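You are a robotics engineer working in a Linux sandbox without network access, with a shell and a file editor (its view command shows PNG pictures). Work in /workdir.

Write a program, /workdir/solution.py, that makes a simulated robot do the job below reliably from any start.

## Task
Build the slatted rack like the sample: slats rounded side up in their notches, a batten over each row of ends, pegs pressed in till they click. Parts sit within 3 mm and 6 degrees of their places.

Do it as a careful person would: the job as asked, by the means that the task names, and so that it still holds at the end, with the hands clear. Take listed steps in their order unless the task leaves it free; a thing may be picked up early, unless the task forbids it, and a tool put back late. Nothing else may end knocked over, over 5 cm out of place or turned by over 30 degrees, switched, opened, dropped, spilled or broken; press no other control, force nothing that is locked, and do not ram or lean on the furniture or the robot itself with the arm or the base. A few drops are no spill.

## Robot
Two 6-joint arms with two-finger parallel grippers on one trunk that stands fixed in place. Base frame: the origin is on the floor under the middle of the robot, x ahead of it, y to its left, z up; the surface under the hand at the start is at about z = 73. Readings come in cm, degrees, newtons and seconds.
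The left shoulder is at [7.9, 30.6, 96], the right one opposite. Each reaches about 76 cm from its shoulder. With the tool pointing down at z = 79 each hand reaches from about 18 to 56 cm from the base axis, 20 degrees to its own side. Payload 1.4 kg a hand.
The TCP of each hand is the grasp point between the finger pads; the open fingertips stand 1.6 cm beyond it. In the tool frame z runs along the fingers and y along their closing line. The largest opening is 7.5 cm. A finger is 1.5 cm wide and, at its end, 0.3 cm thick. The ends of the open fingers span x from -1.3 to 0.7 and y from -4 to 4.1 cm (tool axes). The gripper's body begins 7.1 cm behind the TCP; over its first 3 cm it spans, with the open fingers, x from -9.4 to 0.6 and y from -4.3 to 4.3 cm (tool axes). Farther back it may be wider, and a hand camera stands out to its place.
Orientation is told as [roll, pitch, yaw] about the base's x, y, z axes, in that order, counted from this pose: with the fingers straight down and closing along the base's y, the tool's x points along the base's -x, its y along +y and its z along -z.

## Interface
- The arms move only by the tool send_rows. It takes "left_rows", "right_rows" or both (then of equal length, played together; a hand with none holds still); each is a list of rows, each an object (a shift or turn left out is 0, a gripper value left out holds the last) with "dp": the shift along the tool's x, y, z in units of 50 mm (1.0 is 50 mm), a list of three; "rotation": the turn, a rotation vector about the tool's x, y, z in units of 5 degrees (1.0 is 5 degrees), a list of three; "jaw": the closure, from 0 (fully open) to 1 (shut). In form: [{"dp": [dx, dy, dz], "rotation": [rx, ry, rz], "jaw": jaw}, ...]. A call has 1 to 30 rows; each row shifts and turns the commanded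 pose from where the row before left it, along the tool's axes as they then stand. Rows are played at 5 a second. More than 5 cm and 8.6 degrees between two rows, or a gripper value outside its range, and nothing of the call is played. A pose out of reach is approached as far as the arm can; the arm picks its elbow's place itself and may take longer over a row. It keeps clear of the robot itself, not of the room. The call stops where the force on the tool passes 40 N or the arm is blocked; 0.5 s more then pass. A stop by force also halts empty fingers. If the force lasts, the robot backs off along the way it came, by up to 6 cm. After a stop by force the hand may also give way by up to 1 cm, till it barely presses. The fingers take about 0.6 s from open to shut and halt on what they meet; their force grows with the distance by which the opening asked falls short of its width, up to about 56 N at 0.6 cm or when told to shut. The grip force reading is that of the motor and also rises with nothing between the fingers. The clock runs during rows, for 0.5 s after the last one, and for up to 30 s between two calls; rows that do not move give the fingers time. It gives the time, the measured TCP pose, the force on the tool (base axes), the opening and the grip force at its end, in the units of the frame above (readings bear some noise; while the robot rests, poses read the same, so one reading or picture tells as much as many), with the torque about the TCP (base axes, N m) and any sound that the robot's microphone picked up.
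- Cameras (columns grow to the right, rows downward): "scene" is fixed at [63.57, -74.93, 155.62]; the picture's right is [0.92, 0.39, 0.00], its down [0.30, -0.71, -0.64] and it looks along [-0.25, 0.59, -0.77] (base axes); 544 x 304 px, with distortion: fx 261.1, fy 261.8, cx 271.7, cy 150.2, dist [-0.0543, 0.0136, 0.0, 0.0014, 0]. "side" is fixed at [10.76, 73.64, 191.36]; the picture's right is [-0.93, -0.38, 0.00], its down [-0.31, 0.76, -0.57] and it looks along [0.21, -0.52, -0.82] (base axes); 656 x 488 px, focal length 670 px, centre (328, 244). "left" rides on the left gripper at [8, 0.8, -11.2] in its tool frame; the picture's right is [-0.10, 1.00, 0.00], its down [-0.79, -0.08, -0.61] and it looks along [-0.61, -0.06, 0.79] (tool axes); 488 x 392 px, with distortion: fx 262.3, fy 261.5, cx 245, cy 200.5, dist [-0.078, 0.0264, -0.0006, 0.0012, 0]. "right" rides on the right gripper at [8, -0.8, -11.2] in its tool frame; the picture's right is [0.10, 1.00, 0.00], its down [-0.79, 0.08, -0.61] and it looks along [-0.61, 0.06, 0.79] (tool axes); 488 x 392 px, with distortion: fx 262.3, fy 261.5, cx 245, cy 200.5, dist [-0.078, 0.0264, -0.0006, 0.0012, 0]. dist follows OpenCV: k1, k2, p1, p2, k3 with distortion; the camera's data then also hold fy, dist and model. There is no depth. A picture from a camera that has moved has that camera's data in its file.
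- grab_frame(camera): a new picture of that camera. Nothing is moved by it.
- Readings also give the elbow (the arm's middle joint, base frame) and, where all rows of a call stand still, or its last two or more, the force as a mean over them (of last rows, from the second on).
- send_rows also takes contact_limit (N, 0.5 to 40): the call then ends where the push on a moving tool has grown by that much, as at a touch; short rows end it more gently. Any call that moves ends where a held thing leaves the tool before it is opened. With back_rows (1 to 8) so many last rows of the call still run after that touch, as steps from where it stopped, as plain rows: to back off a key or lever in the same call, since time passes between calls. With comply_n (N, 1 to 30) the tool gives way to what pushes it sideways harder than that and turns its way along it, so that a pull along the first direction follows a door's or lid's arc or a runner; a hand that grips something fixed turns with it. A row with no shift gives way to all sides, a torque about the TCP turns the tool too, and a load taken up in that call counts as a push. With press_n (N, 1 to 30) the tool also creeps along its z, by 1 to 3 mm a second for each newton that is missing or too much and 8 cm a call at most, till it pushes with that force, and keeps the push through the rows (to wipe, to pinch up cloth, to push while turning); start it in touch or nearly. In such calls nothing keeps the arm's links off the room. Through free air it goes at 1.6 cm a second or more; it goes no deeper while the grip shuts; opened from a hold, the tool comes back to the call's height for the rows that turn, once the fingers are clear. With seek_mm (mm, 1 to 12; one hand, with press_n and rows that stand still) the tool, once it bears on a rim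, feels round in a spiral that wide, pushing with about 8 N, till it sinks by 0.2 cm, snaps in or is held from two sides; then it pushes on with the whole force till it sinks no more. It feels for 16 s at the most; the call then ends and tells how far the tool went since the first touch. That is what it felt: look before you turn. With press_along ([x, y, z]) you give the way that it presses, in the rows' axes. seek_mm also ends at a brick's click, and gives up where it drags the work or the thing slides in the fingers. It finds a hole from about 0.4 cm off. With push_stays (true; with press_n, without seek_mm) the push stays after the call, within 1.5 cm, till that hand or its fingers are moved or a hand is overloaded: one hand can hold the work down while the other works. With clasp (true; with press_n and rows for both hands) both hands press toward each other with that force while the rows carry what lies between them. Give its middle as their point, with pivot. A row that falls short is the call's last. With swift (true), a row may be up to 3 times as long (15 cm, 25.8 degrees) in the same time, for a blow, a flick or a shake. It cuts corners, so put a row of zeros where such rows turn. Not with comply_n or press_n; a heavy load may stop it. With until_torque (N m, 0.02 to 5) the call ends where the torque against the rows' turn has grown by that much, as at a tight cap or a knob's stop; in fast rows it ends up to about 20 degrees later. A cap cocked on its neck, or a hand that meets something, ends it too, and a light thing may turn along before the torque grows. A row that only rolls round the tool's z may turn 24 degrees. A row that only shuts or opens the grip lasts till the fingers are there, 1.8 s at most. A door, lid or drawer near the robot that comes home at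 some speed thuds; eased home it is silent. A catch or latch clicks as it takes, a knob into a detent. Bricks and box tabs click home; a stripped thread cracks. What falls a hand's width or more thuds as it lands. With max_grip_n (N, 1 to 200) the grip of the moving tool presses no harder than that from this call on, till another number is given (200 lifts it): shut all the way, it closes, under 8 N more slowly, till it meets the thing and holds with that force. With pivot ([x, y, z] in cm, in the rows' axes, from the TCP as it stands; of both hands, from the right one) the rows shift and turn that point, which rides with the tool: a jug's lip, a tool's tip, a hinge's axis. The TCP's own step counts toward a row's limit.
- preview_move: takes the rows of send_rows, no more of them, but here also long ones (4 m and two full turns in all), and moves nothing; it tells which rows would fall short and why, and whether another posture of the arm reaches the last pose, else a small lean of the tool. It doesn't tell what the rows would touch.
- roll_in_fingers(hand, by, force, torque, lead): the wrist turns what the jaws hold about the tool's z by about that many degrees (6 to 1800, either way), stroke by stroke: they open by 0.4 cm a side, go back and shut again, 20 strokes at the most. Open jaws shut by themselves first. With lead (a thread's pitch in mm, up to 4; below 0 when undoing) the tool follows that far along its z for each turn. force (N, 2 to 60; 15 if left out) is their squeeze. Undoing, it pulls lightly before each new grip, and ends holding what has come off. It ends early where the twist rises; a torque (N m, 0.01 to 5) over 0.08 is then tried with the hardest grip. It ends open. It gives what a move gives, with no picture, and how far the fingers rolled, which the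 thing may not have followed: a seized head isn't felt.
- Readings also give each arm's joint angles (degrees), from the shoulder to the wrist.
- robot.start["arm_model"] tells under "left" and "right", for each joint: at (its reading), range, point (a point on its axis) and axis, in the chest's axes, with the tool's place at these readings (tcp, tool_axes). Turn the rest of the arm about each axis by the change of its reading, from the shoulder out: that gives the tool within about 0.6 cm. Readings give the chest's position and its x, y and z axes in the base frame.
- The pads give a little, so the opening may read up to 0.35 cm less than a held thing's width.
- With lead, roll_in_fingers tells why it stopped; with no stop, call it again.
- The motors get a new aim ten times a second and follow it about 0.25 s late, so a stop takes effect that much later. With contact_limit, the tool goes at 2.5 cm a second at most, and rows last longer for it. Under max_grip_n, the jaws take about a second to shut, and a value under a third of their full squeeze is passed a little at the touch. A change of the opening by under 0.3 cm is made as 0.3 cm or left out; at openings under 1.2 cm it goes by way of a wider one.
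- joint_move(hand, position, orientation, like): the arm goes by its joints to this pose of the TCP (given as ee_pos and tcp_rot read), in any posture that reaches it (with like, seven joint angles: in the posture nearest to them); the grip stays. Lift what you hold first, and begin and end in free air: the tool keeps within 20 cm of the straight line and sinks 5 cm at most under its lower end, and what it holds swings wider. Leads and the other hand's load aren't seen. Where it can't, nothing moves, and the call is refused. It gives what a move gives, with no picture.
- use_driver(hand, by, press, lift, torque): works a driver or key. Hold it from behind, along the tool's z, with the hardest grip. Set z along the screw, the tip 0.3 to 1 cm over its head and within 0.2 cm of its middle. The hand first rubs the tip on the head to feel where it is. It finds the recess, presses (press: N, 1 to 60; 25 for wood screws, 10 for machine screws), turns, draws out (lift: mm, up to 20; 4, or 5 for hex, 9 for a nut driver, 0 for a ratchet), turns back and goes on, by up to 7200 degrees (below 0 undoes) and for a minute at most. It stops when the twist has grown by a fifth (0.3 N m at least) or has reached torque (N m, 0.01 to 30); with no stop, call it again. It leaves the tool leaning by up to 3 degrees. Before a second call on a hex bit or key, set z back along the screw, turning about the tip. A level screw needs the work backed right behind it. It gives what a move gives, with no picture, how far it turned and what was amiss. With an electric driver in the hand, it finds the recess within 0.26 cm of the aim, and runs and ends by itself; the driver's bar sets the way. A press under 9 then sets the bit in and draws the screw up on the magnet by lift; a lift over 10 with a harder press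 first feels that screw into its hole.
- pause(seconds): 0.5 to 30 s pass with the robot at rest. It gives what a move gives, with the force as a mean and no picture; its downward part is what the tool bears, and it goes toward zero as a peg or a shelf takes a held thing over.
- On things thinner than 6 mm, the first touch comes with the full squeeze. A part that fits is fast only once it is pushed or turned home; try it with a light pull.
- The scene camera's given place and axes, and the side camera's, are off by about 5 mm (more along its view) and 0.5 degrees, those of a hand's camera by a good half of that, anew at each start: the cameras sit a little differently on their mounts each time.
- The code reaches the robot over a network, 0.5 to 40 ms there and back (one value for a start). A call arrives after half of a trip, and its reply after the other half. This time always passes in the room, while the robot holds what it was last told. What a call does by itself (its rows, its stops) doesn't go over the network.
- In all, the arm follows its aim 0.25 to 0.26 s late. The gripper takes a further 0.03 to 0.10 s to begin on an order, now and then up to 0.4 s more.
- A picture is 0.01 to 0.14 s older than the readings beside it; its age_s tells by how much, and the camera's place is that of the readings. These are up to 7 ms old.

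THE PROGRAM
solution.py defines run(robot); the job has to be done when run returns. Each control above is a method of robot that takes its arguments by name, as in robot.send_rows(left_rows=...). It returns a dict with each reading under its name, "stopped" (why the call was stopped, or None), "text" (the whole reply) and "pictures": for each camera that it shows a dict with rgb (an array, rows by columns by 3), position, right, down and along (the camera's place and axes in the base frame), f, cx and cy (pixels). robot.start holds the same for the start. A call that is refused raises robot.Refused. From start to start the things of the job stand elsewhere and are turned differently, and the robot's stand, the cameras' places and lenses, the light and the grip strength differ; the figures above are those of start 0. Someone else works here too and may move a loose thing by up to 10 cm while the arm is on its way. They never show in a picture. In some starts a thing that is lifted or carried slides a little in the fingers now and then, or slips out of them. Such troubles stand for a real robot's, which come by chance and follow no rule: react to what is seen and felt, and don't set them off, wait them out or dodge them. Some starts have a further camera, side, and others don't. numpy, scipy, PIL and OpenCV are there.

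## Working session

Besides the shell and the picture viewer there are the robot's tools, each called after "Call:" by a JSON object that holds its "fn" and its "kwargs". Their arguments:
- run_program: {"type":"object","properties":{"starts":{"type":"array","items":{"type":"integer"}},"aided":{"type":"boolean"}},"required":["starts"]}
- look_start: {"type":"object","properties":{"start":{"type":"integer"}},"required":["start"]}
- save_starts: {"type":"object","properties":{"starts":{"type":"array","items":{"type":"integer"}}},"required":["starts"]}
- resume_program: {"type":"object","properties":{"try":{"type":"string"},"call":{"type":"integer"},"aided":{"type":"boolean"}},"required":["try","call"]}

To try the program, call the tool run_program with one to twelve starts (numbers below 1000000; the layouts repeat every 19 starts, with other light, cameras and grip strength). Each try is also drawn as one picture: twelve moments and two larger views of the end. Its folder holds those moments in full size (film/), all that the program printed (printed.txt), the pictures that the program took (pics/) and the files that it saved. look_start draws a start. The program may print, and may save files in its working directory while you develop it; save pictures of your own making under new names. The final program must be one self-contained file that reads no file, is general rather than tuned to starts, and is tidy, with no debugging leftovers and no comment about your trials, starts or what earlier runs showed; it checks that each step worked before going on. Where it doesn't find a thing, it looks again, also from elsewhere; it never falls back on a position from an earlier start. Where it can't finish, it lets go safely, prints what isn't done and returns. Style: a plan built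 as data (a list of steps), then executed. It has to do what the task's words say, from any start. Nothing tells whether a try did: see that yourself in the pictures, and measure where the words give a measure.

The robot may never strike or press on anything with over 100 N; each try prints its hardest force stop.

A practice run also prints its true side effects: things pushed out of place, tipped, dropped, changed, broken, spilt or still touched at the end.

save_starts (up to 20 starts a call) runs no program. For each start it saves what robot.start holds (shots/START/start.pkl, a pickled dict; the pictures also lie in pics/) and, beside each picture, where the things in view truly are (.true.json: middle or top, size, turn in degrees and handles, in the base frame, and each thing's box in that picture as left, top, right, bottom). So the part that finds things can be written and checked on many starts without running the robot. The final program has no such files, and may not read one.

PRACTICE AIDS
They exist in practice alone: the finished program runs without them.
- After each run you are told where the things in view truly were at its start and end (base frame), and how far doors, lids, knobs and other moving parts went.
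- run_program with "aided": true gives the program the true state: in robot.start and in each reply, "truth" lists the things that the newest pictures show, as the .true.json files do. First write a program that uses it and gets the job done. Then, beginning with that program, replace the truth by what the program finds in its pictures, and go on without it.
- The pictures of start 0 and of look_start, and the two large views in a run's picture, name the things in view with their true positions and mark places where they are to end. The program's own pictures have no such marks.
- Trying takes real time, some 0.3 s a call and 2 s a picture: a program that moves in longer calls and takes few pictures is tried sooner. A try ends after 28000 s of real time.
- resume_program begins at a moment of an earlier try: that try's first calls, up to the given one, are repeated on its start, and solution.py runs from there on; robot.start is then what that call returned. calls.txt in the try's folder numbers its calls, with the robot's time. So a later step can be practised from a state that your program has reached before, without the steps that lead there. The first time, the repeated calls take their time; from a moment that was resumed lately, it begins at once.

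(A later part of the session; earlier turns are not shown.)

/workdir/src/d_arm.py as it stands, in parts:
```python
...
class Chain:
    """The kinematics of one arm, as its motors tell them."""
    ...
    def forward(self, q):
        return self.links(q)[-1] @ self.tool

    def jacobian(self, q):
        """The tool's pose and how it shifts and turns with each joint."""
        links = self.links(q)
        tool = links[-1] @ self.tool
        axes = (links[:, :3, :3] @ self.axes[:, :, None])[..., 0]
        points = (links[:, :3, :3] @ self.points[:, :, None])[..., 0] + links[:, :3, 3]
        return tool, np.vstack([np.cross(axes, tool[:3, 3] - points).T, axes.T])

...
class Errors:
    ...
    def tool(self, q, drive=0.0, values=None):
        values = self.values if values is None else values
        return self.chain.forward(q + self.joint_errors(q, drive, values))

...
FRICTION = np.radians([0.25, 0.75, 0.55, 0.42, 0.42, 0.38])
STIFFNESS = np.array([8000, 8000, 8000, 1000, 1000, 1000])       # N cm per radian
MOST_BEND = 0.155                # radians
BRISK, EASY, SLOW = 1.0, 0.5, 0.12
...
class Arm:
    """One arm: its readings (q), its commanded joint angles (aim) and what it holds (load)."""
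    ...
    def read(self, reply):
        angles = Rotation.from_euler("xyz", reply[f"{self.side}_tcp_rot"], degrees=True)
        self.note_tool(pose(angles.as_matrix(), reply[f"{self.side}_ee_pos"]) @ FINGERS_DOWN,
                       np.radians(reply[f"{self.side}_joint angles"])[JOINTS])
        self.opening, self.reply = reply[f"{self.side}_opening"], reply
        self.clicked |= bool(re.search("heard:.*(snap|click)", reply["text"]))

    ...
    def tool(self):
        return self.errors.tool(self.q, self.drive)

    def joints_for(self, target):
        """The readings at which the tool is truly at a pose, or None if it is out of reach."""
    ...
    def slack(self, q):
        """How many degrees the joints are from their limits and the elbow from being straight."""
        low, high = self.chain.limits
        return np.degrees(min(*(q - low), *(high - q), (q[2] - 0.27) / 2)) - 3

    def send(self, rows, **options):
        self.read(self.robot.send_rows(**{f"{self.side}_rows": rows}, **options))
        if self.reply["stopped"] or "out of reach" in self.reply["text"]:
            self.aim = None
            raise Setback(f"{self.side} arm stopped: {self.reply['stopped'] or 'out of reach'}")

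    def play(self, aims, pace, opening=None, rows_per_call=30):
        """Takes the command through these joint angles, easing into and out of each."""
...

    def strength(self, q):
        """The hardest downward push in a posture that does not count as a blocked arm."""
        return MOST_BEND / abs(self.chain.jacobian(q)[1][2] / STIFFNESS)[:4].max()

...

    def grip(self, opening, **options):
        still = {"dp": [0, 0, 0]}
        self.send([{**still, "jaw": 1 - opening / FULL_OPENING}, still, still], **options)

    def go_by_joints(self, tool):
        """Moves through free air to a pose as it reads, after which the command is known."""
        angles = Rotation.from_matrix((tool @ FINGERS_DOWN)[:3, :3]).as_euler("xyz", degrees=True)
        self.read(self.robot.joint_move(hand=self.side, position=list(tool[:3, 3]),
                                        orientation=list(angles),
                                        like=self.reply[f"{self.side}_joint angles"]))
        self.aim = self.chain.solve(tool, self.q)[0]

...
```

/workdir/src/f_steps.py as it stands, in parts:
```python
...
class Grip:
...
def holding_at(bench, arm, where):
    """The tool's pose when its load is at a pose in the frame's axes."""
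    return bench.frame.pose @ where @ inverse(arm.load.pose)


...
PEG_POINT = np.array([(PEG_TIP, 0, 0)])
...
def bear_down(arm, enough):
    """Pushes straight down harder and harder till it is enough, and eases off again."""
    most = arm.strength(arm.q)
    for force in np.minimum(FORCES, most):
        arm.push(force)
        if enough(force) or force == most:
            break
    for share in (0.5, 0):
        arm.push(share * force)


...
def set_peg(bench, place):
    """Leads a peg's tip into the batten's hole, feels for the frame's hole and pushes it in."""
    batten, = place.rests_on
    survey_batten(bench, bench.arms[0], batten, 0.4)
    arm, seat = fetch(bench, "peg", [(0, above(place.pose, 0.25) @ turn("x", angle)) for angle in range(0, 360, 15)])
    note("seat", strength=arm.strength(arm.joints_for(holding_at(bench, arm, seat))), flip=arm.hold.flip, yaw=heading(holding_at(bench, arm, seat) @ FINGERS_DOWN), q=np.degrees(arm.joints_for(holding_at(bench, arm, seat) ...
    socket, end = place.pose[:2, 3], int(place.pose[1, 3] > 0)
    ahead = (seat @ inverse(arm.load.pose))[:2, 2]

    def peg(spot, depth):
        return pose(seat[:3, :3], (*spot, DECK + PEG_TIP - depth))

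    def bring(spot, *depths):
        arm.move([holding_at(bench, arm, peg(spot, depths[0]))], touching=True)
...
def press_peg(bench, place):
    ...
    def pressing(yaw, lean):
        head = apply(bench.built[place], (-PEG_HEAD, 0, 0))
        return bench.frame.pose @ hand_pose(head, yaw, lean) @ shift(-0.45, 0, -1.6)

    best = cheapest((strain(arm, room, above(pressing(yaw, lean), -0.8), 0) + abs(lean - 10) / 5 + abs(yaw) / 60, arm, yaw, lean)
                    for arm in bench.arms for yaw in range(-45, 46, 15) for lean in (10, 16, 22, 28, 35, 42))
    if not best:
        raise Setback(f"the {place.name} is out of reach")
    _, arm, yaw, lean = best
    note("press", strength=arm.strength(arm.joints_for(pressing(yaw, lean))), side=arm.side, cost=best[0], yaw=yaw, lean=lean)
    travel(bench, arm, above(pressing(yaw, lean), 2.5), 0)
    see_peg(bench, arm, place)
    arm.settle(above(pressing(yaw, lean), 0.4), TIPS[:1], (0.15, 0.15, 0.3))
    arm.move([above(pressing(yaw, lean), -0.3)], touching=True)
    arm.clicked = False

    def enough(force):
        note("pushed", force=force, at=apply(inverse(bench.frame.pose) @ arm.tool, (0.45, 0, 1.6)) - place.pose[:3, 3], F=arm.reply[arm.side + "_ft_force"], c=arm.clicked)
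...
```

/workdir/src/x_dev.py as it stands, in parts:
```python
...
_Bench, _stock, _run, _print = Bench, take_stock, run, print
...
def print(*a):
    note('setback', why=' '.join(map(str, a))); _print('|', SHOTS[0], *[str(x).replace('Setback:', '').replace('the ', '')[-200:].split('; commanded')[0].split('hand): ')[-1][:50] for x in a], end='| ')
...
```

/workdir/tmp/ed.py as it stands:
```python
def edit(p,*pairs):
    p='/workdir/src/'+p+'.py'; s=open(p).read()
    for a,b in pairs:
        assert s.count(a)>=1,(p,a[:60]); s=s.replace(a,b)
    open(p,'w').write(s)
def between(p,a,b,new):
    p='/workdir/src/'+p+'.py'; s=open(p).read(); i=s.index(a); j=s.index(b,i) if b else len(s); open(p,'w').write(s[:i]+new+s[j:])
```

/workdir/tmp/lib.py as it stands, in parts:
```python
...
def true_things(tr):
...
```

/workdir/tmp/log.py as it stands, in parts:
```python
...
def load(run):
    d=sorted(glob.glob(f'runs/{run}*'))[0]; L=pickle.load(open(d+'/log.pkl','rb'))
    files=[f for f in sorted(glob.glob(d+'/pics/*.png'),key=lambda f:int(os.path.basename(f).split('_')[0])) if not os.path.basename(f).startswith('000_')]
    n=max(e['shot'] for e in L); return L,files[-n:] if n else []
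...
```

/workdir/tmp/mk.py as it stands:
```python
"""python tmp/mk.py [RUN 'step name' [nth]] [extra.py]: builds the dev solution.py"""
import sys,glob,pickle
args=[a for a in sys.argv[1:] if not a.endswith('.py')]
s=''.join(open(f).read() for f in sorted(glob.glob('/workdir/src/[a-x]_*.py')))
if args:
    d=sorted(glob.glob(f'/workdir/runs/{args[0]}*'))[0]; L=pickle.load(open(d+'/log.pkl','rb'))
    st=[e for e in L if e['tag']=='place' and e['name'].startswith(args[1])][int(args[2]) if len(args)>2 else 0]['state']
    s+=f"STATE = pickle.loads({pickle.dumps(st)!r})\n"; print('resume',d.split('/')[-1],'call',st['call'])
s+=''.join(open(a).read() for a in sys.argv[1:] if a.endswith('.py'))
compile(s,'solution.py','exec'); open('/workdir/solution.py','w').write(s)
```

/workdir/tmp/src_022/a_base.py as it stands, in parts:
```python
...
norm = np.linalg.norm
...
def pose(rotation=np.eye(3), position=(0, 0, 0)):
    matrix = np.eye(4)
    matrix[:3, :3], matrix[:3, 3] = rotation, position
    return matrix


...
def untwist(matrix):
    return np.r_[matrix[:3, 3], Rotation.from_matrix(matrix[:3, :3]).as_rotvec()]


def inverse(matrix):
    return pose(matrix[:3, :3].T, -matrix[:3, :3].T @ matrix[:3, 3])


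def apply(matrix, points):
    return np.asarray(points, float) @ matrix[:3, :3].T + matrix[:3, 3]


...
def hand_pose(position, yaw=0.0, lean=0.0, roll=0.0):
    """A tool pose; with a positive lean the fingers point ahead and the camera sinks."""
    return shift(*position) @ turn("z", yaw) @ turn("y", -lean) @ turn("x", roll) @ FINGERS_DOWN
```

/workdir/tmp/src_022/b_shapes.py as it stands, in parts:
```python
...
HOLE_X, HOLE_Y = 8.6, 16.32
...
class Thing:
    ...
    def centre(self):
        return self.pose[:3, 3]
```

```bash
cd /workdir && cat > tmp/p1.py <<'E'
ROUNDS = 1
def bear_down(arm, enough):
    def show(tag):
        r = arm.reply
        _print(tag, r['clock'], np.round(arm.tool[:3, 3], 2), np.degrees(arm.q).round(1), r[arm.side + '_ft_force'], [l for l in r['text'].split('\n') if not l.startswith(('left_', 'left j', 'right', 'chest', 'clock', 'stops'))])
    q0 = arm.q; J = arm.chain.jacobian(q0)[1]
    def aim_for(force):
        bend = -force * J[2] / STIFFNESS
        return q0 + arm.lead.mean(0) + np.tanh(bend / FRICTION) * FRICTION + bend
    def rows_for(aims):
        poses = [arm.chain.forward(a) for a in [arm.aim, *aims]]
        steps = [untwist(inverse(a) @ b) for a, b in zip(poses, poses[1:])]
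        return [{"dp": list(s[:3] / 5), "rotation": list(np.degrees(s[3:]) / 5)} for s in steps]
    show('start')
    for f in (12, 18, 24):
        aims = [aim_for(x) for x in np.r_[np.linspace(0, f * 0.8, 11)[1:], [f * 0.8] * 10]]
        try: arm.send(rows_for(aims), press_n=f, press_along=list(-arm.tool[2, :3]))
        finally: show(f)
        arm.read(arm.robot.pause(seconds=1)); show('pause')
        arm.go_by_joints(arm.chain.forward(q0)); show('back')
E
python tmp/mk.py 027_start1 "press_peg far left peg" 0 tmp/p1.py
```

```text
resume 027_start1 call 560
```

Call:
{"fn": "resume_program", "kwargs": {"try": "027_start1", "call": 560, "aided": true}}

```text
start 1: the program ran to its end; ended at 1031 s after 34 calls; force stops 0; side effects: none; picture: runs/030_start1/film.png
truly, at the start (base frame, cm): notched rack frame middle [58.3, 1.2, 74.5], turned -96.0 degrees; wide green slat middle [61.5, 27.9, 73.6], turned -89.0 degrees; narrow pale slat middle [56.1, 41.3, 73.6], turned -95.0 degrees; narrow pale slat middle [57.0, 37.0, 73.6], turned -86.0 degrees; narrow pale slat middle [58.3, 32.3, 73.6], turned -90.0 degrees; wide green slat middle [57.4, -31.2, 73.6], turned -92.0 degrees; narrow pale slat middle [59.1, 22.6, 73.6], turned -92.0 degrees; narrow pale slat middle [55.8, -20.5, 73.6], turned -95.0 degrees; narrow pale slat middle [59.3, -44.2, 73.6], turned 89.0 degrees; wide green slat middle [56.7, -38.2, 73.6], turned -83.0 degrees; dark batten middle [35.0, 10.0, 73.5], turned -89.0 degrees; dark batten middle [42.0, 1.2, 73.5], turned -94.0 degrees; wooden peg middle [31.5, -30.7, 73.9], turned -76.0 degrees; wooden peg middle [43.6, -37.2, 73.9], turned 29.0 degrees; wooden peg middle [44.0, -43.4, 73.7], turned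 -90.0 degrees; wooden peg middle [62.7, -26.7, 73.7], turned -161.0 degrees
truly, at the end (base frame, cm): notched rack frame middle [58.3, 1.2, 74.5], turned -96.0 degrees; wide green slat middle [59.7, 14.5, 75.4], turned -96.0 degrees; narrow pale slat middle [59.4, 11.2, 75.4], turned -96.0 degrees; narrow pale slat middle [59.0, 7.9, 75.4], turned -96.0 degrees; narrow pale slat middle [58.7, 4.5, 75.4], turned -96.0 degrees; wide green slat middle [58.4, 1.3, 75.4], turned -96.0 degrees; narrow pale slat middle [58.0, -2.1, 75.4], turned -96.0 degrees; narrow pale slat middle [57.7, -5.4, 75.4], turned -96.0 degrees; narrow pale slat middle [57.3, -8.7, 75.4], turned 84.0 degrees; wide green slat middle [57.0, -12.1, 75.4], turned -96.0 degrees; dark batten middle [49.6, 1.9, 76.6], turned -96.0 degrees; dark batten middle [66.9, 0.3, 76.6], turned -96.0 degrees; wooden peg middle [65.2, -15.8, 76.4], turned -95.0 degrees; wooden peg middle [43.6, -37.2, 73.9], turned 29.0 degrees; wooden peg middle [44.0, -43.4, 73.7], turned -90.0 degrees; wooden peg middle [68.5, 16.6, 77.1], turned 145.0 degrees
[stock 8: 2+13] start 1016.0 [67.83 15.89 81.1 ] [13.5 64.2 53.  18.7 95.6  2.9] [0.1, 0.0, 1.6] []
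12 1021.1 [69.39 15.5  79.94] [13.5 66.1 54.5 10.5 95.5  2.9] [-0.4, -0.1, 1.6] ['stopped in row 20 (left hand): the arm was blocked (hand on something outside); the commanded pose is now the measured one']
| 9  arm was blocked (hand on something outside)| | 9 Not done: press_peg (far left peg), set_peg (near |
```

```bash
cd /workdir && python - <<'E'
exec(open('tmp/log.py').read().split("if __name__")[0])
rows=[]
for d in sorted(glob.glob('runs/0[12]*/log.pkl')):
    try: L=pickle.load(open(d,'rb'))
    except Exception: continue
    if not L or L[0]['tag']!='start': continue
    st=L[0]['start']; ch={k:Chain(st['arm_model'][k],pose(np.eye(3),st['chest position'])) for k in('left','right')}
    S=[e for e in L if e['tag']=='send' and 'aim' in e]
    for i,e in enumerate(S):
        blocked=any('blocked' in t for t in e['text'])
        if blocked and i and S[i-1]['aim'] is not None: p=S[i-1]; tag='BLOCK(prev aim) rows %d %s'%(e['rows'],[t[:16] for t in e['text'] if 'stopped' in t])
        elif e['aim'] is not None and i+1<len(S) and S[i+1]['aim'] is not None and abs(S[i+1]['aim']-e['aim']).max()>1e-9: p=e; tag='ok'
        else: continue
        lag=np.degrees(p['aim']-p['q']); c=ch[p['side']]; dd=c.forward(p['aim'])[:3,3]-c.forward(p['q'])[:3,3]
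        if abs(lag).max()>6 or blocked: print(d.split('/')[1],p['shot'],np.degrees(p['q']).round(0),lag.round(1),'%.1f cm'%norm(dd),dd.round(1),p['force'],tag)
E
```

```text
019_start0 16 [  38.   43.  131.   -9.  148. -111.] [ 0.1  2.3  0.9  3.6 -7.3  0.3] 4.1 cm [-1.9 -0.4 -3.7] [1.3, 0.9, 6.1] ok
019_start0 16 [  38.   43.  131.   -9.  147. -112.] [ 0.1  2.8  1.3  3.7 -9.2  0.2] 5.1 cm [-2.4 -0.4 -4.5] [1.5, -0.7, 9.4] ok
019_start0 17 [  38.   43.  131.   -9.  147. -111.] [  0.2   3.3   1.3   4.6 -11.2   0.1] 6.0 cm [-2.9 -0.4 -5.3] [0.2, 0.1, 12.9] ok
019_start0 17 [  38.   43.  131.  -10.  146. -112.] [  0.2   3.3   1.5   5.4 -11.5  -0. ] 6.4 cm [-3.3 -0.5 -5.4] [3.0, 0.1, 10.2] ok
019_start0 17 [  38.   44.  131.  -10.  146. -112.] [  0.    4.2   1.8   5.5 -14.4  -0.2] 7.8 cm [-4.  -0.6 -6.7] [0.6, -0.8, 16.7] ok
019_start0 17 [  38.   44.  132.  -10.  146. -112.] [  0.1   4.7   1.7   6.3 -16.3  -0.2] 8.7 cm [-4.5 -0.5 -7.4] [-0.8, 0.3, 18.7] ok
019_start0 18 [  38.   44.  132.  -10.  145. -112.] [  0.1   5.1   2.1   7.1 -18.1  -0.2] 9.7 cm [-5.3 -0.7 -8.1] [-0.7, -2.2, 21.0] ok
019_start0 18 [  38.   44.  132.  -10.  145. -112.] [  0.1   5.9   2.3   7.3 -20.6  -0.4] 10.9 cm [-6.1 -0.6 -9. ] [0.0, -0.4, 23.8] ok
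019_start0 18 [  38.   44.  132.  -11.  145. -112.] [  0.1   6.4   2.5   8.7 -23.2  -0.4] 12.1 cm [-7.1 -0.8 -9.8] [0.3, -0.1, 26.2] ok
019_start0 18 [  38.   44.  132.  -12.  146. -112.] [  0.    4.7   1.8   6.6 -16.2  -0.3] 8.7 cm [-4.6 -0.6 -7.4] [-0.5, 0.1, 20.1] ok
019_start0 18 [  38.   44.  132.  -12.  146. -112.] [ 0.1  2.8  1.2  4.  -8.5 -0.1] 4.9 cm [-2.4 -0.4 -4.3] [0.2, 0.2, 12.3] ok
022_start0 32 [-8. 69. 56. 49. 46. 96.] [-0.1  3.5  2.3  2.5  8.2  0.1] 6.8 cm [-3.1 -1.  -6. ] [3.9, 0.0, 8.4] ok
022_start0 32 [-8. 70. 56. 49. 46. 96.] [-0.1  4.2  2.9  2.7 10.   0. ] 8.3 cm [-4.  -1.3 -7.1] [1.2, 0.5, 9.9] ok
022_start0 32 [-8. 70. 56. 49. 47. 96.] [-0.1  5.4  3.4  3.1 12.7  0. ] 10.4 cm [-5.2 -1.8 -8.8] [1.1, 1.1, 14.7] ok
022_start0 32 [-8. 70. 56. 48. 46. 96.] [-0.1  3.1  2.3  2.2  7.5 -0. ] 6.2 cm [-3.  -1.  -5.4] [0.4, -1.6, 9.0] ok
022_start0 39 [ 33.  74.  40.  22.  70. -22.] [-0.   5.3  1.1  8.6  1.7  0. ] 9.8 cm [-4.4 -3.5 -8. ] [1.0, 0.2, 11.0] BLOCK(prev aim) rows 7 ['stopped in row 7']
023_start0 14 [-10.  77.  50.  51.  33.  92.] [-0.   3.7  2.   0.6  8.7  0.2] 6.8 cm [-2.5 -0.6 -6.3] [0.9, -0.5, 10.0] ok
023_start0 14 [-10.  77.  51.  50.  33.  93.] [ 0.   5.3  1.3  2.  11.5 -0.4] 8.8 cm [-3.4 -0.8 -8.1] [-0.6, 0.5, 13.5] ok
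023_start0 14 [-10.  77.  51.  49.  34.  93.] [-0.1  5.6  2.1  2.6 13.6 -0.4] 10.1 cm [-4.3 -1.1 -9.1] [0.5, 0.0, 14.6] ok
023_start0 14 [-10.  78.  51.  49.  33.  93.] [ 0.1  3.5  1.4  1.1  8.1 -0.1] 6.2 cm [-2.3 -0.5 -5.7] [-0.5, 0.8, 7.1] ok
023_start0 15 [ 31. 118.   2.  88.  91.  12.] [  0.9 -68.5  49.8 -12.7   1.8  -1.1] 34.1 cm [ 8.5  5.2 32.6] [3.0, 1.4, -0.4] BLOCK(prev aim) rows 30 ['stopped in row 3']
024_start0 15 [-10.  77.  49.  51.  32.  92.] [ 0.1  4.1  0.9  1.2  8.8 -0.1] 6.7 cm [-2.2 -0.5 -6.3] [-3.4, 0.8, 11.1] ok
024_start0 15 [-10.  77.  50.  51.  31.  92.] [ 0.2  4.8  2.   1.  11.9  0.3] 8.7 cm [-3.1 -0.7 -8.1] [-3.3, 1.0, 12.3] ok
024_start0 15 [-10.  77.  50.  50.  31.  92.] [ 0.2  6.2  2.1  1.6 14.4 -0. ] 10.8 cm [ -4.1  -0.9 -10. ] [2.0, -2.1, 17.2] ok
024_start0 15 [-10.  77.  51.  49.  30.  92.] [0.2 3.5 1.  1.2 8.3 0.2] 6.0 cm [-1.9 -0.4 -5.7] [-1.3, 0.8, 9.5] ok
024_start0 15 [-10.  77.  50.  50.  32.  92.] [0.1 3.7 1.4 1.  8.6 0.3] 6.6 cm [-2.3 -0.5 -6.1] [2.7, -2.0, 9.6] ok
024_start0 15 [-10.  77.  50.  50.  32.  92.] [ 0.1  4.7  2.5  0.6 11.4  0.2] 8.7 cm [-3.2 -0.7 -8. ] [3.7, -0.8, 10.2] ok
024_start0 15 [-10.  78.  50.  49.  33.  92.] [ 0.1  5.   3.1  1.2 13.4  0.2] 9.9 cm [-4.1 -1.  -9. ] [0.5, -0.1, 14.0] ok
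024_start0 15 [-10.  78.  51.  48.  32.  92.] [ 0.1  3.7  0.5  1.9  8.1 -0.3] 6.0 cm [-2.2 -0.4 -5.6] [4.7, -3.0, 8.5] ok
024_start0 25 [36. 71. 45. 18. 82. -9.] [-0.1  3.6  0.4  6.8  0.6  0.3] 6.9 cm [-3.  -2.4 -5.6] [-0.3, -0.5, 4.2] ok
024_start0 25 [36. 71. 45. 18. 82. -9.] [-0.   5.4  1.5  8.8  0.9  0.3] 10.3 cm [-4.7 -3.7 -8.4] [-2.7, -1.9, 6.3] BLOCK(prev aim) rows 3 ['stopped in row 3']
024_start0 41 [  -6.   41.  102.   47.   42. -105.] [-0.   2.7  1.8 -1.3  6.4  0.1] 3.9 cm [-2.  -1.5 -3.1] [1.7, 1.6, 9.4] ok
024_start0 41 [  -6.   41.  102.   47.   42. -105.] [-0.1  4.   2.1 -2.3  8.   0.1] 5.1 cm [-2.4 -1.9 -4.1] [-0.4, -0.4, 15.4] ok
027_start1 137 [  4.  69.  49.  34.  46. -53.] [-0.   4.6  0.6  6.1  4.3  0.2] 7.3 cm [-3.8 -1.4 -6. ] [-2.4, 1.5, 7.7] ok
027_start1 137 [  4.  69.  49.  33.  46. -53.] [0.1 5.9 1.7 7.3 6.  0.2] 9.9 cm [-5.4 -1.8 -8.1] [3.3, -0.9, 13.3] ok
027_start1 148 [ 12.  69.  44.  27.  85. -10.] [-0.1  4.8  1.8  7.3  0.4  0.2] 8.9 cm [-5.2  1.3 -7.1] [-0.1, -0.1, 9.5] ok
027_start1 148 [ 12.  70.  44.  28.  85. -10.] [-0.   5.9  3.3  8.4  0.6  0.3] 11.6 cm [-7.   1.6 -9.1] [-3.1, -0.1, 10.5] BLOCK(prev aim) rows 3 ['stopped in row 3']
027_start1 157 [14. 65. 53. 18. 97.  4.] [ 0.1  5.1  2.4  8.1 -0.9  0.3] 10.1 cm [-5.9  1.  -8.2] [1.2, 0.4, 9.2] BLOCK(prev aim) rows 3 ['stopped in row 3']
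027_start1 166 [14. 64. 53. 18. 96.  4.] [-0.1  4.7  2.6  7.9 -0.7 -0. ] 9.9 cm [-5.7  1.3 -7.9] [-2.5, 0.6, 9.0] BLOCK(prev aim) rows 3 ['stopped in row 3']
027_start1 175 [14. 64. 54. 18. 96.  3.] [-0.1  3.5  1.7  6.  -0.6  0. ] 7.3 cm [-4.1  0.9 -6. ] [2.9, -0.5, 7.2] ok
027_start1 175 [14. 64. 54. 17. 96.  4.] [-0.   4.8  2.9  7.4 -0.6  0.1] 10.1 cm [-5.8  1.3 -8.1] [-4.0, 1.2, 7.1] BLOCK(prev aim) rows 3 ['stopped in row 3']
027_start1 184 [14. 64. 55. 16. 96.  4.] [ 0.   4.6  2.9  8.1 -1.  -0.1] 10.1 cm [-6.   1.2 -8.1] [2.3, -1.5, 9.3] BLOCK(prev aim) rows 3 ['stopped in row 3']
027_start1 193 [14. 64. 54. 17. 97.  4.] [ 0.   3.5  1.7  6.4 -0.6 -0.1] 7.4 cm [-4.2  0.9 -6. ] [-0.3, 0.3, 6.5] ok
027_start1 193 [14. 64. 54. 17. 97.  4.] [ 0.   4.7  3.2  7.6 -0.7  0.2] 10.2 cm [-6.   1.3 -8.2] [-0.4, -0.1, 9.0] BLOCK(prev aim) rows 3 ['stopped in row 3']
027_start1 202 [14. 64. 55. 16. 96.  3.] [ 0.   3.6  1.7  6.6 -0.5  0. ] 7.6 cm [-4.3  0.9 -6.2] [0.9, 0.1, 7.5] BLOCK(prev aim) rows 3 ['stopped in row 3']
027_start3 118 [  2.  67.  44.  55.  54. -71.] [0.  6.9 2.  4.6 6.  0.1] 9.5 cm [-5.2 -1.8 -7.7] [1.8, -0.4, 15.2] ok
027_start3 118 [  2.  68.  44.  55.  54. -71.] [-0.1  8.   2.7  5.1  7.  -0. ] 11.1 cm [-6.3 -2.3 -8.9] [0.2, 0.0, 19.4] ok
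027_start3 118 [  2.  68.  45.  55.  54. -71.] [-0.   8.4  2.8  6.4  8.1  0.5] 12.0 cm [-7.3 -2.6 -9.1] [0.9, 0.0, 19.5] ok
027_start4 159 [26. 64. 23. 77. 89. 10.] [ 0.3 -0.4  2.9  6.7  0.5  0.2] 3.9 cm [-3.4 -1.5 -1. ] [-2.0, -0.8, -0.4] ok
027_start4 178 [ 4. 64. 53. 38. 92.  4.] [-0.1  6.6  3.7  5.4 -0.3 -0. ] 10.5 cm [-7.  -0.5 -7.8] [-2.5, 0.5, 16.9] ok
027_start4 178 [ 4. 64. 53. 38. 92.  4.] [-0.1  7.8  4.   6.5 -0.2  0.1] 12.0 cm [-8.2 -0.6 -8.8] [1.7, 1.1, 20.2] ok
027_start5 148 [ -5.  89.  29.  50.  30. 109.] [0.1 4.2 2.3 2.2 8.4 0.9] 8.0 cm [-2.5 -0.6 -7.5] [0.1, -0.2, 9.7] ok
027_start5 148 [ -5.  90.  28.  50.  31. 109.] [ 0.   4.4  4.2  2.4 10.8  0.9] 9.9 cm [-3.5 -0.9 -9.2] [-0.3, -0.4, 11.8] ok
027_start5 148 [ -5.  90.  29.  48.  30. 109.] [0.  3.9 0.5 2.6 6.2 0.7] 6.1 cm [-1.9 -0.5 -5.8] [-3.7, 0.6, 10.0] ok
027_start5 159 [  9.  69.  43.  44.  62. -39.] [-0.5  4.9  7.   4.2  4.9 -0.1] 11.2 cm [-6.7  2.9 -8.5] [-2.9, 0.4, 15.0] BLOCK(prev aim) rows 1 ['stopped in row 1']
027_start5 168 [15. 70. 38. 45. 92.  5.] [ 0.1  6.8  3.6  6.6 -0.2  0. ] 11.1 cm [-6.9  1.7 -8.6] [-0.6, 0.8, 16.5] ok
027_start5 175 [-4. 64. 68. 67. 48. 64.] [ 0.   2.2  2.7 -4.6  6.9  0.4] 4.6 cm [-1.4 -1.1 -4.2] [-1.5, 0.2, 8.6] ok
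027_start5 175 [-4. 65. 69. 65. 48. 64.] [-0.   3.   2.2 -4.7  9.2  0.3] 5.6 cm [-1.6 -1.6 -5.1] [0.2, 0.4, 10.2] ok
027_start5 175 [-4. 65. 70. 64. 48. 64.] [ 0.   3.8  2.9 -6.5 11.4  0.3] 7.1 cm [-2.  -2.1 -6.5] [2.4, -0.4, 15.0] ok
027_start5 175 [-4. 65. 70. 64. 48. 64.] [ 0.   2.   2.4 -4.4  6.4  0.3] 4.3 cm [-1.3 -1.1 -3.9] [-0.8, 0.2, 8.9] ok
027_start8 141 [ 27.  64.  53.  44. 103.  27.] [ 0.2  6.6  3.2  4.3 -1.8  0.4] 9.5 cm [-5.8  2.1 -7.3] [-3.2, 1.0, 17.3] ok
027_start8 141 [ 27.  64.  53.  44. 103.  27.] [ 0.2  7.9  3.5  5.2 -2.1  0.5] 11.1 cm [-6.8  2.6 -8.4] [-1.1, 0.1, 20.4] ok
027_start8 141 [ 27.  64.  53.  44. 103.  27.] [ 0.3  9.   4.1  5.7 -2.3  0.6] 12.6 cm [-7.8  3.  -9.4] [-3.3, 1.4, 22.7] ok
027_start8 141 [ 27.  64.  53.  45. 103.  27.] [ 0.2  9.6  4.7  5.9 -2.5  0.7] 13.6 cm [ -8.5   3.3 -10. ] [-1.8, 2.0, 26.0] ok
027_start8 151 [ 27.  65.  51.  45. 103.  27.] [ 0.3  6.7  3.   4.4 -1.7  0.6] 9.5 cm [-5.7  2.1 -7.3] [-1.5, 0.6, 17.0] ok
027_start8 151 [ 27.  65.  51.  46. 103.  27.] [ 0.2  7.8  3.6  5.  -1.9  0.7] 11.0 cm [-6.7  2.5 -8.3] [-3.9, 1.5, 19.6] ok
027_start8 151 [ 27.  65.  51.  46. 103.  27.] [ 0.2  8.7  4.5  5.1 -2.3  0.7] 12.4 cm [-7.7  2.9 -9.3] [-0.9, 0.1, 23.5] ok
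027_start8 151 [ 27.  65.  50.  47. 103.  27.] [ 0.2  9.5  5.   5.4 -2.4  0.9] 13.5 cm [ -8.4   3.3 -10. ] [-3.4, 0.9, 24.7] ok
027_start8 161 [ 27.  64.  53.  44. 103.  27.] [ 0.1  6.5  3.3  4.6 -1.9  0.4] 9.6 cm [-5.9  2.3 -7.3] [-0.5, 0.0, 17.2] ok
027_start8 161 [ 27.  64.  53.  44. 103.  27.] [ 0.   7.6  4.   5.2 -2.2  0.5] 11.2 cm [-6.9  2.8 -8.3] [-3.4, 1.7, 19.0] ok
027_start8 161 [ 27.  64.  52.  45. 103.  27.] [ 0.2  8.5  5.2  5.4 -2.4  0.7] 12.7 cm [-8.1  3.1 -9.4] [-3.2, 2.2, 22.3] ok
027_start8 161 [ 27.  64.  53.  45. 103.  27.] [ 0.1  9.5  4.9  6.1 -2.7  0.6] 13.6 cm [-8.7  3.4 -9.9] [-2.7, 0.9, 25.6] ok
027_start8 171 [ 27.  64.  53.  45. 103.  27.] [-0.2  6.2  3.4  4.2 -1.8  0.4] 9.2 cm [-5.5  2.4 -6.9] [-2.6, 1.4, 16.5] ok
027_start8 171 [ 27.  64.  53.  45. 103.  27.] [ 0.1  7.6  3.3  5.4 -2.   0.6] 10.6 cm [-6.6  2.6 -8. ] [0.0, -0.7, 20.4] ok
027_start8 171 [ 27.  64.  52.  46. 103.  27.] [-0.1  8.2  4.8  5.2 -2.4  0.6] 12.1 cm [-7.6  3.1 -8.9] [-2.9, 1.3, 22.3] ok
027_start8 171 [ 27.  64.  52.  46. 103.  27.] [ 0.   9.2  4.6  5.8 -2.6  0.7] 13.0 cm [-8.2  3.3 -9.5] [-2.6, -0.1, 24.3] ok
027_start8 181 [ 27.  64.  53.  44. 103.  27.] [-0.1  6.7  2.8  4.8 -1.8  0.4] 9.5 cm [-5.7  2.3 -7.2] [-3.9, 1.0, 16.6] ok
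027_start8 181 [ 27.  64.  52.  44. 103.  27.] [-0.1  7.7  3.8  5.3 -2.   0.5] 11.2 cm [-6.8  2.8 -8.4] [0.0, -0.8, 21.3] ok
027_start8 181 [ 27.  64.  52.  44. 103.  27.] [ 0.1  8.8  4.3  5.9 -2.3  0.7] 12.6 cm [-7.9  3.1 -9.3] [-3.2, 1.4, 23.3] ok
027_start8 181 [ 27.  64.  52.  45. 103.  27.] [ 0.1  9.6  4.6  6.3 -2.5  0.7] 13.5 cm [-8.6  3.4 -9.9] [-0.2, 0.9, 25.7] ok
029_start1 9 [14. 64. 53. 19. 96.  4.] [-0.2  2.1  1.9  3.3 -0.3 -0.1] 5.0 cm [-2.7  0.7 -4.1] [0.5, -0.4, 8.7] BLOCK(prev aim) rows 4 ['stopped in row 4']
```

```bash
cd /workdir && cat > tmp/e1.py <<'E'
exec(open('tmp/ed.py').read())
between('d_arm','    def strength(self, q):','    def grip(self','''    def bend(self, q, point, force):
        """By how much the soft joints must be overdriven to push down with a point of the tool.

        Where the wrist is too weak for that, the push slants a little along the hand.
        """
        tool, jacobian = self.chain.jacobian(q)
        moves = jacobian[:3] + np.cross(jacobian[3:].T, tool[:3, :3] @ point).T
        out = np.array([np.cos(q[0]), np.sin(q[0]), 0]) @ moves / STIFFNESS
        down = -force * moves[2] / STIFFNESS
        slant = (np.clip(down[3], -WRIST_BEND, WRIST_BEND) - down[3]) / out[3]
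        return down + out * np.clip(slant, -MOST_SLANT * force, MOST_SLANT * force)

    def strength(self, q, point):
        """The hardest push in a posture that does not count as a blocked arm."""
        return next(force for force in range(32, 0, -1)
                    if abs(self.bend(q, point, force)[:4]).max() < MOST_BEND)

    def push(self, point, force):
        bend = self.bend(self.q, point, force)
        aim = self.q + self.lead.mean(0) + np.tanh(bend / FRICTION) * FRICTION + bend
        self.play([aim], 0.2, rows_per_call=3)

''')
edit('d_arm',("MOST_BEND = 0.155                # radians","MOST_BEND, WRIST_BEND, MOST_SLANT = 0.155, 0.12, 0.35            # radians, radians, N per N"))
edit('f_steps',("def bear_down(arm, enough):","def bear_down(arm, point, enough):"),("most = arm.strength(arm.q)","most = arm.strength(arm.q, point)"),("arm.push(force)","arm.push(point, force)"),("arm.push(share * force)","arm.push(point, share * force)"),
 ("            bear_down(arm, enough)\n","            bear_down(arm, apply(arm.load.pose, PEG_POINT[0]), enough)\n"),("    bear_down(arm, enough)\n    arm.move","    bear_down(arm, (0.45, 0, 1.6), enough)\n    arm.move"),
 ("strength=arm.strength(arm.joints_for(holding_at(bench, arm, seat)))","strength=arm.strength(arm.joints_for(holding_at(bench, arm, seat)), apply(arm.load.pose, PEG_POINT[0]))"),
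 ("strength=arm.strength(arm.joints_for(pressing(yaw, lean)))","strength=arm.strength(arm.joints_for(pressing(yaw, lean)), (0.45, 0, 1.6))"))
E
python tmp/e1.py; cat > tmp/p2.py <<'E'
ROUNDS = 1
_push = Arm.push
def push(self, point, force):
    try: _push(self, point, force)
    finally:
        r = self.reply
        _print(force, np.round(self.tool[:3, 3], 2), np.degrees(self.q).round(1), self.aim is not None and np.degrees(self.aim - self.q).round(1), r[self.side + '_ft_force'], [l[:60] for l in r['text'].split('\n') if not l.startswith(('left_', 'left j', 'right', 'chest', 'clock', 'stops'))])
Arm.push = push
PLAN = [s for s in PLAN if 'near' not in s[1].name or s[1].kind != 'peg']
E
python tmp/mk.py 027_start1 "press_peg far left peg" 0 tmp/p2.py
```

```text
resume 027_start1 call 560
```

Call:
{"fn": "resume_program", "kwargs": {"try": "027_start1", "call": 560, "aided": true}}

```text
start 1: the program ran to its end; ended at 1039 s after 42 calls; force stops 0; side effects: none; picture: runs/031_start1/film.png
truly, at the start (base frame, cm): notched rack frame middle [58.3, 1.2, 74.5], turned -96.0 degrees; wide green slat middle [61.5, 27.9, 73.6], turned -89.0 degrees; narrow pale slat middle [56.1, 41.3, 73.6], turned -95.0 degrees; narrow pale slat middle [57.0, 37.0, 73.6], turned -86.0 degrees; narrow pale slat middle [58.3, 32.3, 73.6], turned -90.0 degrees; wide green slat middle [57.4, -31.2, 73.6], turned -92.0 degrees; narrow pale slat middle [59.1, 22.6, 73.6], turned -92.0 degrees; narrow pale slat middle [55.8, -20.5, 73.6], turned -95.0 degrees; narrow pale slat middle [59.3, -44.2, 73.6], turned 89.0 degrees; wide green slat middle [56.7, -38.2, 73.6], turned -83.0 degrees; dark batten middle [35.0, 10.0, 73.5], turned -89.0 degrees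; dark batten middle [42.0, 1.2, 73.5], turned -94.0 degrees; wooden peg middle [31.5, -30.7, 73.9], turned -76.0 degrees; wooden peg middle [43.6, -37.2, 73.9], turned 29.0 degrees; wooden peg middle [44.0, -43.4, 73.7], turned -90.0 degrees; wooden peg middle [62.7, -26.7, 73.7], turned -161.0 degrees
truly, at the end (base frame, cm): notched rack frame middle [58.3, 1.2, 74.5], turned -96.0 degrees; wide green slat middle [59.7, 14.5, 75.4], turned -96.0 degrees; narrow pale slat middle [59.4, 11.2, 75.4], turned -96.0 degrees; narrow pale slat middle [59.0, 7.9, 75.4], turned -96.0 degrees; narrow pale slat middle [58.7, 4.5, 75.4], turned -96.0 degrees; wide green slat middle [58.4, 1.3, 75.4], turned -96.0 degrees; narrow pale slat middle [58.0, -2.1, 75.4], turned -96.0 degrees; narrow pale slat middle [57.7, -5.4, 75.4], turned -96.0 degrees; narrow pale slat middle [57.3, -8.7, 75.4], turned 84.0 degrees; wide green slat middle [57.0, -12.1, 75.4], turned -96.0 degrees; dark batten middle [49.6, 1.9, 76.6], turned -96.0 degrees; dark batten middle [66.9, 0.3, 76.6], turned -96.0 degrees; wooden peg middle [65.2, -15.8, 76.4], turned -95.0 degrees; wooden peg middle [43.6, -37.2, 73.9], turned 29.0 degrees; wooden peg middle [44.0, -43.4, 73.7], turned -90.0 degrees; wooden peg middle [68.5, 16.6, 77.4], turned 144.0 degrees
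[stock 8: 2+13] 2 [67.67 15.86 81.05] [13.9 64.1 53.1 19.  96.3  3.5] [ 0.1  1.7  0.8  2.2 -0.2  0.1] [0.1, -0.6, 2.9] []
4 [67.66 15.85 80.93] [13.8 64.1 53.2 18.8 96.2  3.6] [ 0.1  2.6  1.5  3.7 -0.5  0. ] [-1.5, 0.4, 5.8] []
6 [67.93 15.76 80.85] [13.9 64.1 53.9 17.1 96.2  3.6] [ 0.   3.6  1.5  6.8 -0.7  0.1] [2.7, -0.6, 6.1] []
9 [68.49 15.63 81.22] [13.8 64.  54.3 15.  96.1  3.6] False [0.6, -0.1, 0.3] ['stopped in row 3 (left hand): the arm was blocked (hand on s']
| 9  arm was blocked (hand on something outside)| | 9 Not done: press_peg (far left peg)|
```

```bash
cd /workdir && python tmp/mk.py 027_start5 "set_peg far left peg" 0 tmp/p2.py;  python tmp/mk.py 027_start1 "set_peg far left peg" 0 tmp/p2.py
```

```text
resume 027_start5 call 484
resume 027_start1 call 481
```

Call:
{"fn": "resume_program", "kwargs": {"try": "027_start1", "call": 481, "aided": true}}

```text
start 1: the program ran to its end; ended at 991 s after 88 calls; force stops 0; side effects: none; picture: runs/032_start1/film.png
truly, at the start (base frame, cm): notched rack frame middle [58.3, 1.2, 74.5], turned -96.0 degrees; wide green slat middle [61.5, 27.9, 73.6], turned -89.0 degrees; narrow pale slat middle [56.1, 41.3, 73.6], turned -95.0 degrees; narrow pale slat middle [57.0, 37.0, 73.6], turned -86.0 degrees; narrow pale slat middle [58.3, 32.3, 73.6], turned -90.0 degrees; wide green slat middle [57.4, -31.2, 73.6], turned -92.0 degrees; narrow pale slat middle [59.1, 22.6, 73.6], turned -92.0 degrees; narrow pale slat middle [55.8, -20.5, 73.6], turned -95.0 degrees; narrow pale slat middle [59.3, -44.2, 73.6], turned 89.0 degrees; wide green slat middle [56.7, -38.2, 73.6], turned -83.0 degrees; dark batten middle [35.0, 10.0, 73.5], turned -89.0 degrees; dark batten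 middle [42.0, 1.2, 73.5], turned -94.0 degrees; wooden peg middle [31.5, -30.7, 73.9], turned -76.0 degrees; wooden peg middle [43.6, -37.2, 73.9], turned 29.0 degrees; wooden peg middle [44.0, -43.4, 73.7], turned -90.0 degrees; wooden peg middle [62.7, -26.7, 73.7], turned -161.0 degrees
truly, at the end (base frame, cm): notched rack frame middle [58.3, 1.3, 74.5], turned -96.0 degrees; wide green slat middle [59.7, 14.5, 75.4], turned -96.0 degrees; narrow pale slat middle [59.4, 11.2, 75.4], turned -96.0 degrees; narrow pale slat middle [59.0, 7.9, 75.4], turned -96.0 degrees; narrow pale slat middle [58.7, 4.5, 75.4], turned -96.0 degrees; wide green slat middle [58.4, 1.3, 75.4], turned -96.0 degrees; narrow pale slat middle [58.0, -2.1, 75.4], turned -96.0 degrees; narrow pale slat middle [57.7, -5.4, 75.4], turned -96.0 degrees; narrow pale slat middle [57.3, -8.7, 75.4], turned 84.0 degrees; wide green slat middle [57.0, -12.0, 75.4], turned -96.0 degrees; dark batten middle [49.6, 1.9, 76.6], turned -96.0 degrees; dark batten middle [66.9, 0.4, 76.6], turned -96.0 degrees; wooden peg middle [65.2, -15.8, 76.4], turned -95.0 degrees; wooden peg middle [43.6, -37.2, 73.9], turned 29.0 degrees; wooden peg middle [44.0, -43.4, 73.7], turned -90.0 degrees; wooden peg middle [68.4, 16.6, 77.4], turned 160.0 degrees
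[stock 8: 3+12] 2 [67.43 15.99 80.48] [13.8 67.7 45.5 26.5 96.6  4. ] [-0.1  1.2  0.7  1.9  0.   0. ] [-1.0, -0.4, 2.7] []
4 [67.38 15.98 80.31] [13.8 67.9 45.4 26.6 96.5  4. ] [-0.   2.2  1.6  3.1 -0.3  0.1] [-4.7, 1.4, 4.3] []
6 [67.34 15.94 79.89] [13.8 67.9 46.4 25.5 96.4  4.1] [-0.   3.3  1.1  5.7 -0.5  0.2] [2.2, -0.9, 6.8] []
9 [67.25 15.95 79.62] [13.6 68.  46.7 25.3 96.2  4.1] [ 0.1  4.5  2.6  7.1 -0.7  0.4] [0.2, 0.1, 11.1] []
12 [67.25 16.02 79.5 ] [13.6 67.8 47.5 24.5 96.4  4.2] [-0.5  6.   2.6  7.9 -0.3 -0.1] [0.4, -1.5, 13.3] []
15 [67.51 15.97 79.91] [13.6 67.6 47.3 24.3 96.4  4.2] False [-2.1, 0.7, 2.8] ['stopped in row 3 (left hand): the arm was blocked; the comma']
| 17  arm was blocked| | 17 Not done: set_peg (far left peg), press_peg (far l|
```

```bash
cd /workdir && sed -i 's/0.155, 0.12, 0.35 /0.16, 0.09, 0.5 /' src/d_arm.py && python tmp/mk.py 027_start1 "set_peg far left peg" 0 tmp/p2.py
```

```text
resume 027_start1 call 481
```

Call:
{"fn": "resume_program", "kwargs": {"try": "027_start1", "call": 481, "aided": true}}

```text
start 1: the program ran to its end; ended at 1005 s after 98 calls; force stops 0; side effects: none; picture: runs/033_start1/film.png
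truly, at the start (base frame, cm): notched rack frame middle [58.3, 1.2, 74.5], turned -96.0 degrees; wide green slat middle [61.5, 27.9, 73.6], turned -89.0 degrees; narrow pale slat middle [56.1, 41.3, 73.6], turned -95.0 degrees; narrow pale slat middle [57.0, 37.0, 73.6], turned -86.0 degrees; narrow pale slat middle [58.3, 32.3, 73.6], turned -90.0 degrees; wide green slat middle [57.4, -31.2, 73.6], turned -92.0 degrees; narrow pale slat middle [59.1, 22.6, 73.6], turned -92.0 degrees; narrow pale slat middle [55.8, -20.5, 73.6], turned -95.0 degrees; narrow pale slat middle [59.3, -44.2, 73.6], turned 89.0 degrees; wide green slat middle [56.7, -38.2, 73.6], turned -83.0 degrees; dark batten middle [35.0, 10.0, 73.5], turned -89.0 degrees; dark batten middle [42.0, 1.2, 73.5], turned -94.0 degrees; wooden peg middle [31.5, -30.7, 73.9], turned -76.0 degrees; wooden peg middle [43.6, -37.2, 73.9], turned 29.0 degrees; wooden peg middle [44.0, -43.4, 73.7], turned -90.0 degrees; wooden peg middle [62.7, -26.7, 73.7], turned -161.0 degrees
truly, at the end (base frame, cm): notched rack frame middle [58.3, 1.2, 74.5], turned -96.0 degrees; wide green slat middle [59.7, 14.5, 75.4], turned -96.0 degrees; narrow pale slat middle [59.4, 11.2, 75.4], turned -96.0 degrees; narrow pale slat middle [59.0, 7.9, 75.4], turned -96.0 degrees; narrow pale slat middle [58.7, 4.5, 75.4], turned -96.0 degrees; wide green slat middle [58.4, 1.3, 75.4], turned -96.0 degrees; narrow pale slat middle [58.0, -2.1, 75.4], turned -96.0 degrees; narrow pale slat middle [57.7, -5.4, 75.4], turned -96.0 degrees; narrow pale slat middle [57.4, -8.7, 75.4], turned 84.0 degrees; wide green slat middle [57.0, -12.0, 75.4], turned -96.0 degrees; dark batten middle [49.6, 1.9, 76.6], turned -96.0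 degrees; dark batten middle [66.8, 0.3, 76.6], turned -96.0 degrees; wooden peg middle [65.2, -15.8, 76.4], turned -95.0 degrees; wooden peg middle [43.6, -37.2, 73.9], turned 29.0 degrees; wooden peg middle [44.0, -43.4, 73.7], turned -90.0 degrees; wooden peg middle [68.5, 16.6, 77.3], turned 159.0 degrees
[stock 8: 3+12] 2 [67.67 15.92 80.68] [13.8 69.2 41.8 29.1 96.6  4.2] [ 0.1  1.1  1.3  1.4 -0.3  0. ] [-4.9, 1.3, 1.3] []
4 [67.61 15.91 80.57] [13.8 69.  42.5 28.7 96.5  4.2] [-0.1  2.8  0.8  3.7 -0.5  0.2] [-2.4, 0.6, 5.5] []
6 [67.58 15.89 80.43] [13.7 69.3 42.2 28.9 96.4  4.2] [ 0.   3.2  2.3  4.4 -0.7  0.2] [-0.9, 0.4, 8.6] []
9 [67.5  15.94 79.73] [13.6 69.7 42.9 28.  96.5  4.2] [-0.4  4.3  1.9  6.4 -0.5  0.1] [-2.0, 0.6, 7.1] []
12 [67.55 16.   79.57] [13.5 69.9 42.8 27.8 96.4  4.3] [-0.7  5.5  3.2  5.6  0.6 -0.3] [-0.7, -2.2, 14.3] []
15 [67.59 16.1  79.41] [13.4 69.9 43.1 27.4 96.4  4.3] [-1.   6.9  3.3  5.9  1.2 -0.5] [-2.9, -1.2, 17.5] []
18 [67.67 16.1  79.27] [13.4 69.8 43.9 26.3 96.5  4.3] [-1.5  8.2  3.3  6.5  1.7 -0.7] [-7.7, -1.5, 18.2] []
21 [67.91 15.98 79.79] [13.4 69.2 44.3 25.6 96.2  4.2] False [-2.7, -0.1, 2.9] ['stopped in row 3 (left hand): the arm was blocked; the comma']
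| 18  arm was blocked| | 18 Not done: set_peg (far left peg), press_peg (far l|
```

```bash
cd /workdir && cat > tmp/far.py <<'E'
exec(open('/workdir/tmp/lib.py').read())
class R:
    def __init__(s,st): s.start=st
    def grab_frame(s,camera): return s.start
for s in range(19):
    st=pickle.load(open(f'shots/{s}/start.pkl','rb')); arms=[Arm(R(st),k) for k in('right','left')]
    fr=[t for t in true_things(json.load(open(f'shots/{s}/pics/000_scene.true.json'))['things']) if t.kind=='frame'][0]
    out=[]
    for y in(-HOLE_Y,HOLE_Y):
        p=apply(fr.pose,(HOLE_X,y,5.5)); best=(99,)
        for a in arms:
            for lean in range(0,50,2):
                d=p[:2]-a.chain.points[0,:2]; yaw=np.degrees(np.arctan2(d[1],d[0]))
                q=a.joints_for(hand_pose(p,yaw,lean))
                if q is not None and a.slack(q)>1:
                    lever=abs(a.chain.jacobian(q)[1][2][3]); best=min(best,(round(norm(d),1),a.side,lean,round(lever,1),round(np.degrees(q[2])))); break
        out.append(tuple(float(b) if not isinstance(b,str) else b for b in best))
    print(s,fr.centre[:2],out, np.round(st['chest position'],1))
E
python tmp/far.py
```

```text
0 [50.8 -6.6] [(54.5, 'right', 14.0, 2.1, 25.0), (56.5, 'left', 20.0, 4.7, 34.0)] [-0.  0. 96.]
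1 [58.3  1.2] [(60.8, 'right', 30.0, 8.8, 32.0), (64.0, 'left', 38.0, 12.0, 33.0)] [-0.  0. 96.]
2 [51.5  0. ] [(55.8, 'right', 18.0, 3.8, 31.0), (55.8, 'left', 18.0, 3.8, 31.0)] [-0.  0. 96.]
3 [52.7 -4.2] [(56.1, 'right', 18.0, 3.8, 26.0), (58.1, 'left', 24.0, 6.4, 35.0)] [ 0.  0. 96.]
4 [56.8 -9.3] [(59.3, 'right', 26.0, 7.2, 31.0), (64.0, 'left', 38.0, 12.0, 34.0)] [ 0. -0. 96.]
5 [55.1 -1.4] [(59.6, 'right', 26.0, 7.2, 24.0), (59.0, 'left', 26.0, 7.2, 34.0)] [-0.  0. 96.]
6 [56.5 -5. ] [(59.8, 'right', 28.0, 8.0, 35.0), (62.0, 'left', 32.0, 9.6, 27.0)] [-0.  0. 96.]
7 [51.5  2.7] [(57.1, 'right', 22.0, 5.5, 36.0), (54.6, 'left', 16.0, 3.0, 36.0)] [ 0.  0. 96.]
8 [ 48.8 -10.6] [(52.1, 'right', 10.0, 0.4, 35.0), (56.2, 'left', 18.0, 3.8, 24.0)] [ 0. -0. 96.]
9 [53.3 -1.5] [(56.3, 'right', 20.0, 4.7, 36.0), (58.9, 'left', 26.0, 7.2, 36.0)] [-0.  0. 96.]
10 [46.9  4.5] [(53.1, 'right', 12.0, 1.2, 34.0), (50.0, 'left', 4.0, 2.2, 28.0)] [ 0.  0. 96.]
11 [56.   3.9] [(60.5, 'right', 30.0, 8.8, 36.0), (60.0, 'left', 28.0, 8.0, 32.0)] [ 0. -0. 96.]
12 [56.5  0. ] [(60.7, 'right', 30.0, 8.8, 34.0), (60.7, 'left', 30.0, 8.8, 34.0)] [ 0.  0. 96.]
13 [56.5 -5. ] [(59.8, 'right', 28.0, 8.0, 35.0), (62.0, 'left', 32.0, 9.6, 27.0)] [-0. -0. 96.]
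14 [51.8  3.8] [(56.8, 'right', 20.0, 4.7, 29.0), (55.6, 'left', 18.0, 3.8, 34.0)] [ 0.  0. 96.]
15 [56.8 -5.4] [(59.1, 'right', 26.0, 7.2, 34.0), (63.3, 'left', 36.0, 11.2, 32.0)] [ 0. -0. 96.]
16 [49.  -4.9] [(51.7, 'right', 8.0, 0.5, 28.0), (55.5, 'left', 18.0, 3.8, 36.0)] [ 0. -0. 96.]
17 [46.1  8.4] [(52.8, 'right', 12.0, 1.2, 36.0), (49.6, 'left', 4.0, 2.2, 35.0)] [-0.  0. 96.]
18 [52.2  0.8] [(55.1, 'right', 16.0, 3.0, 29.0), (57.8, 'left', 22.0, 5.5, 26.0)] [-0.  0. 96.]
```

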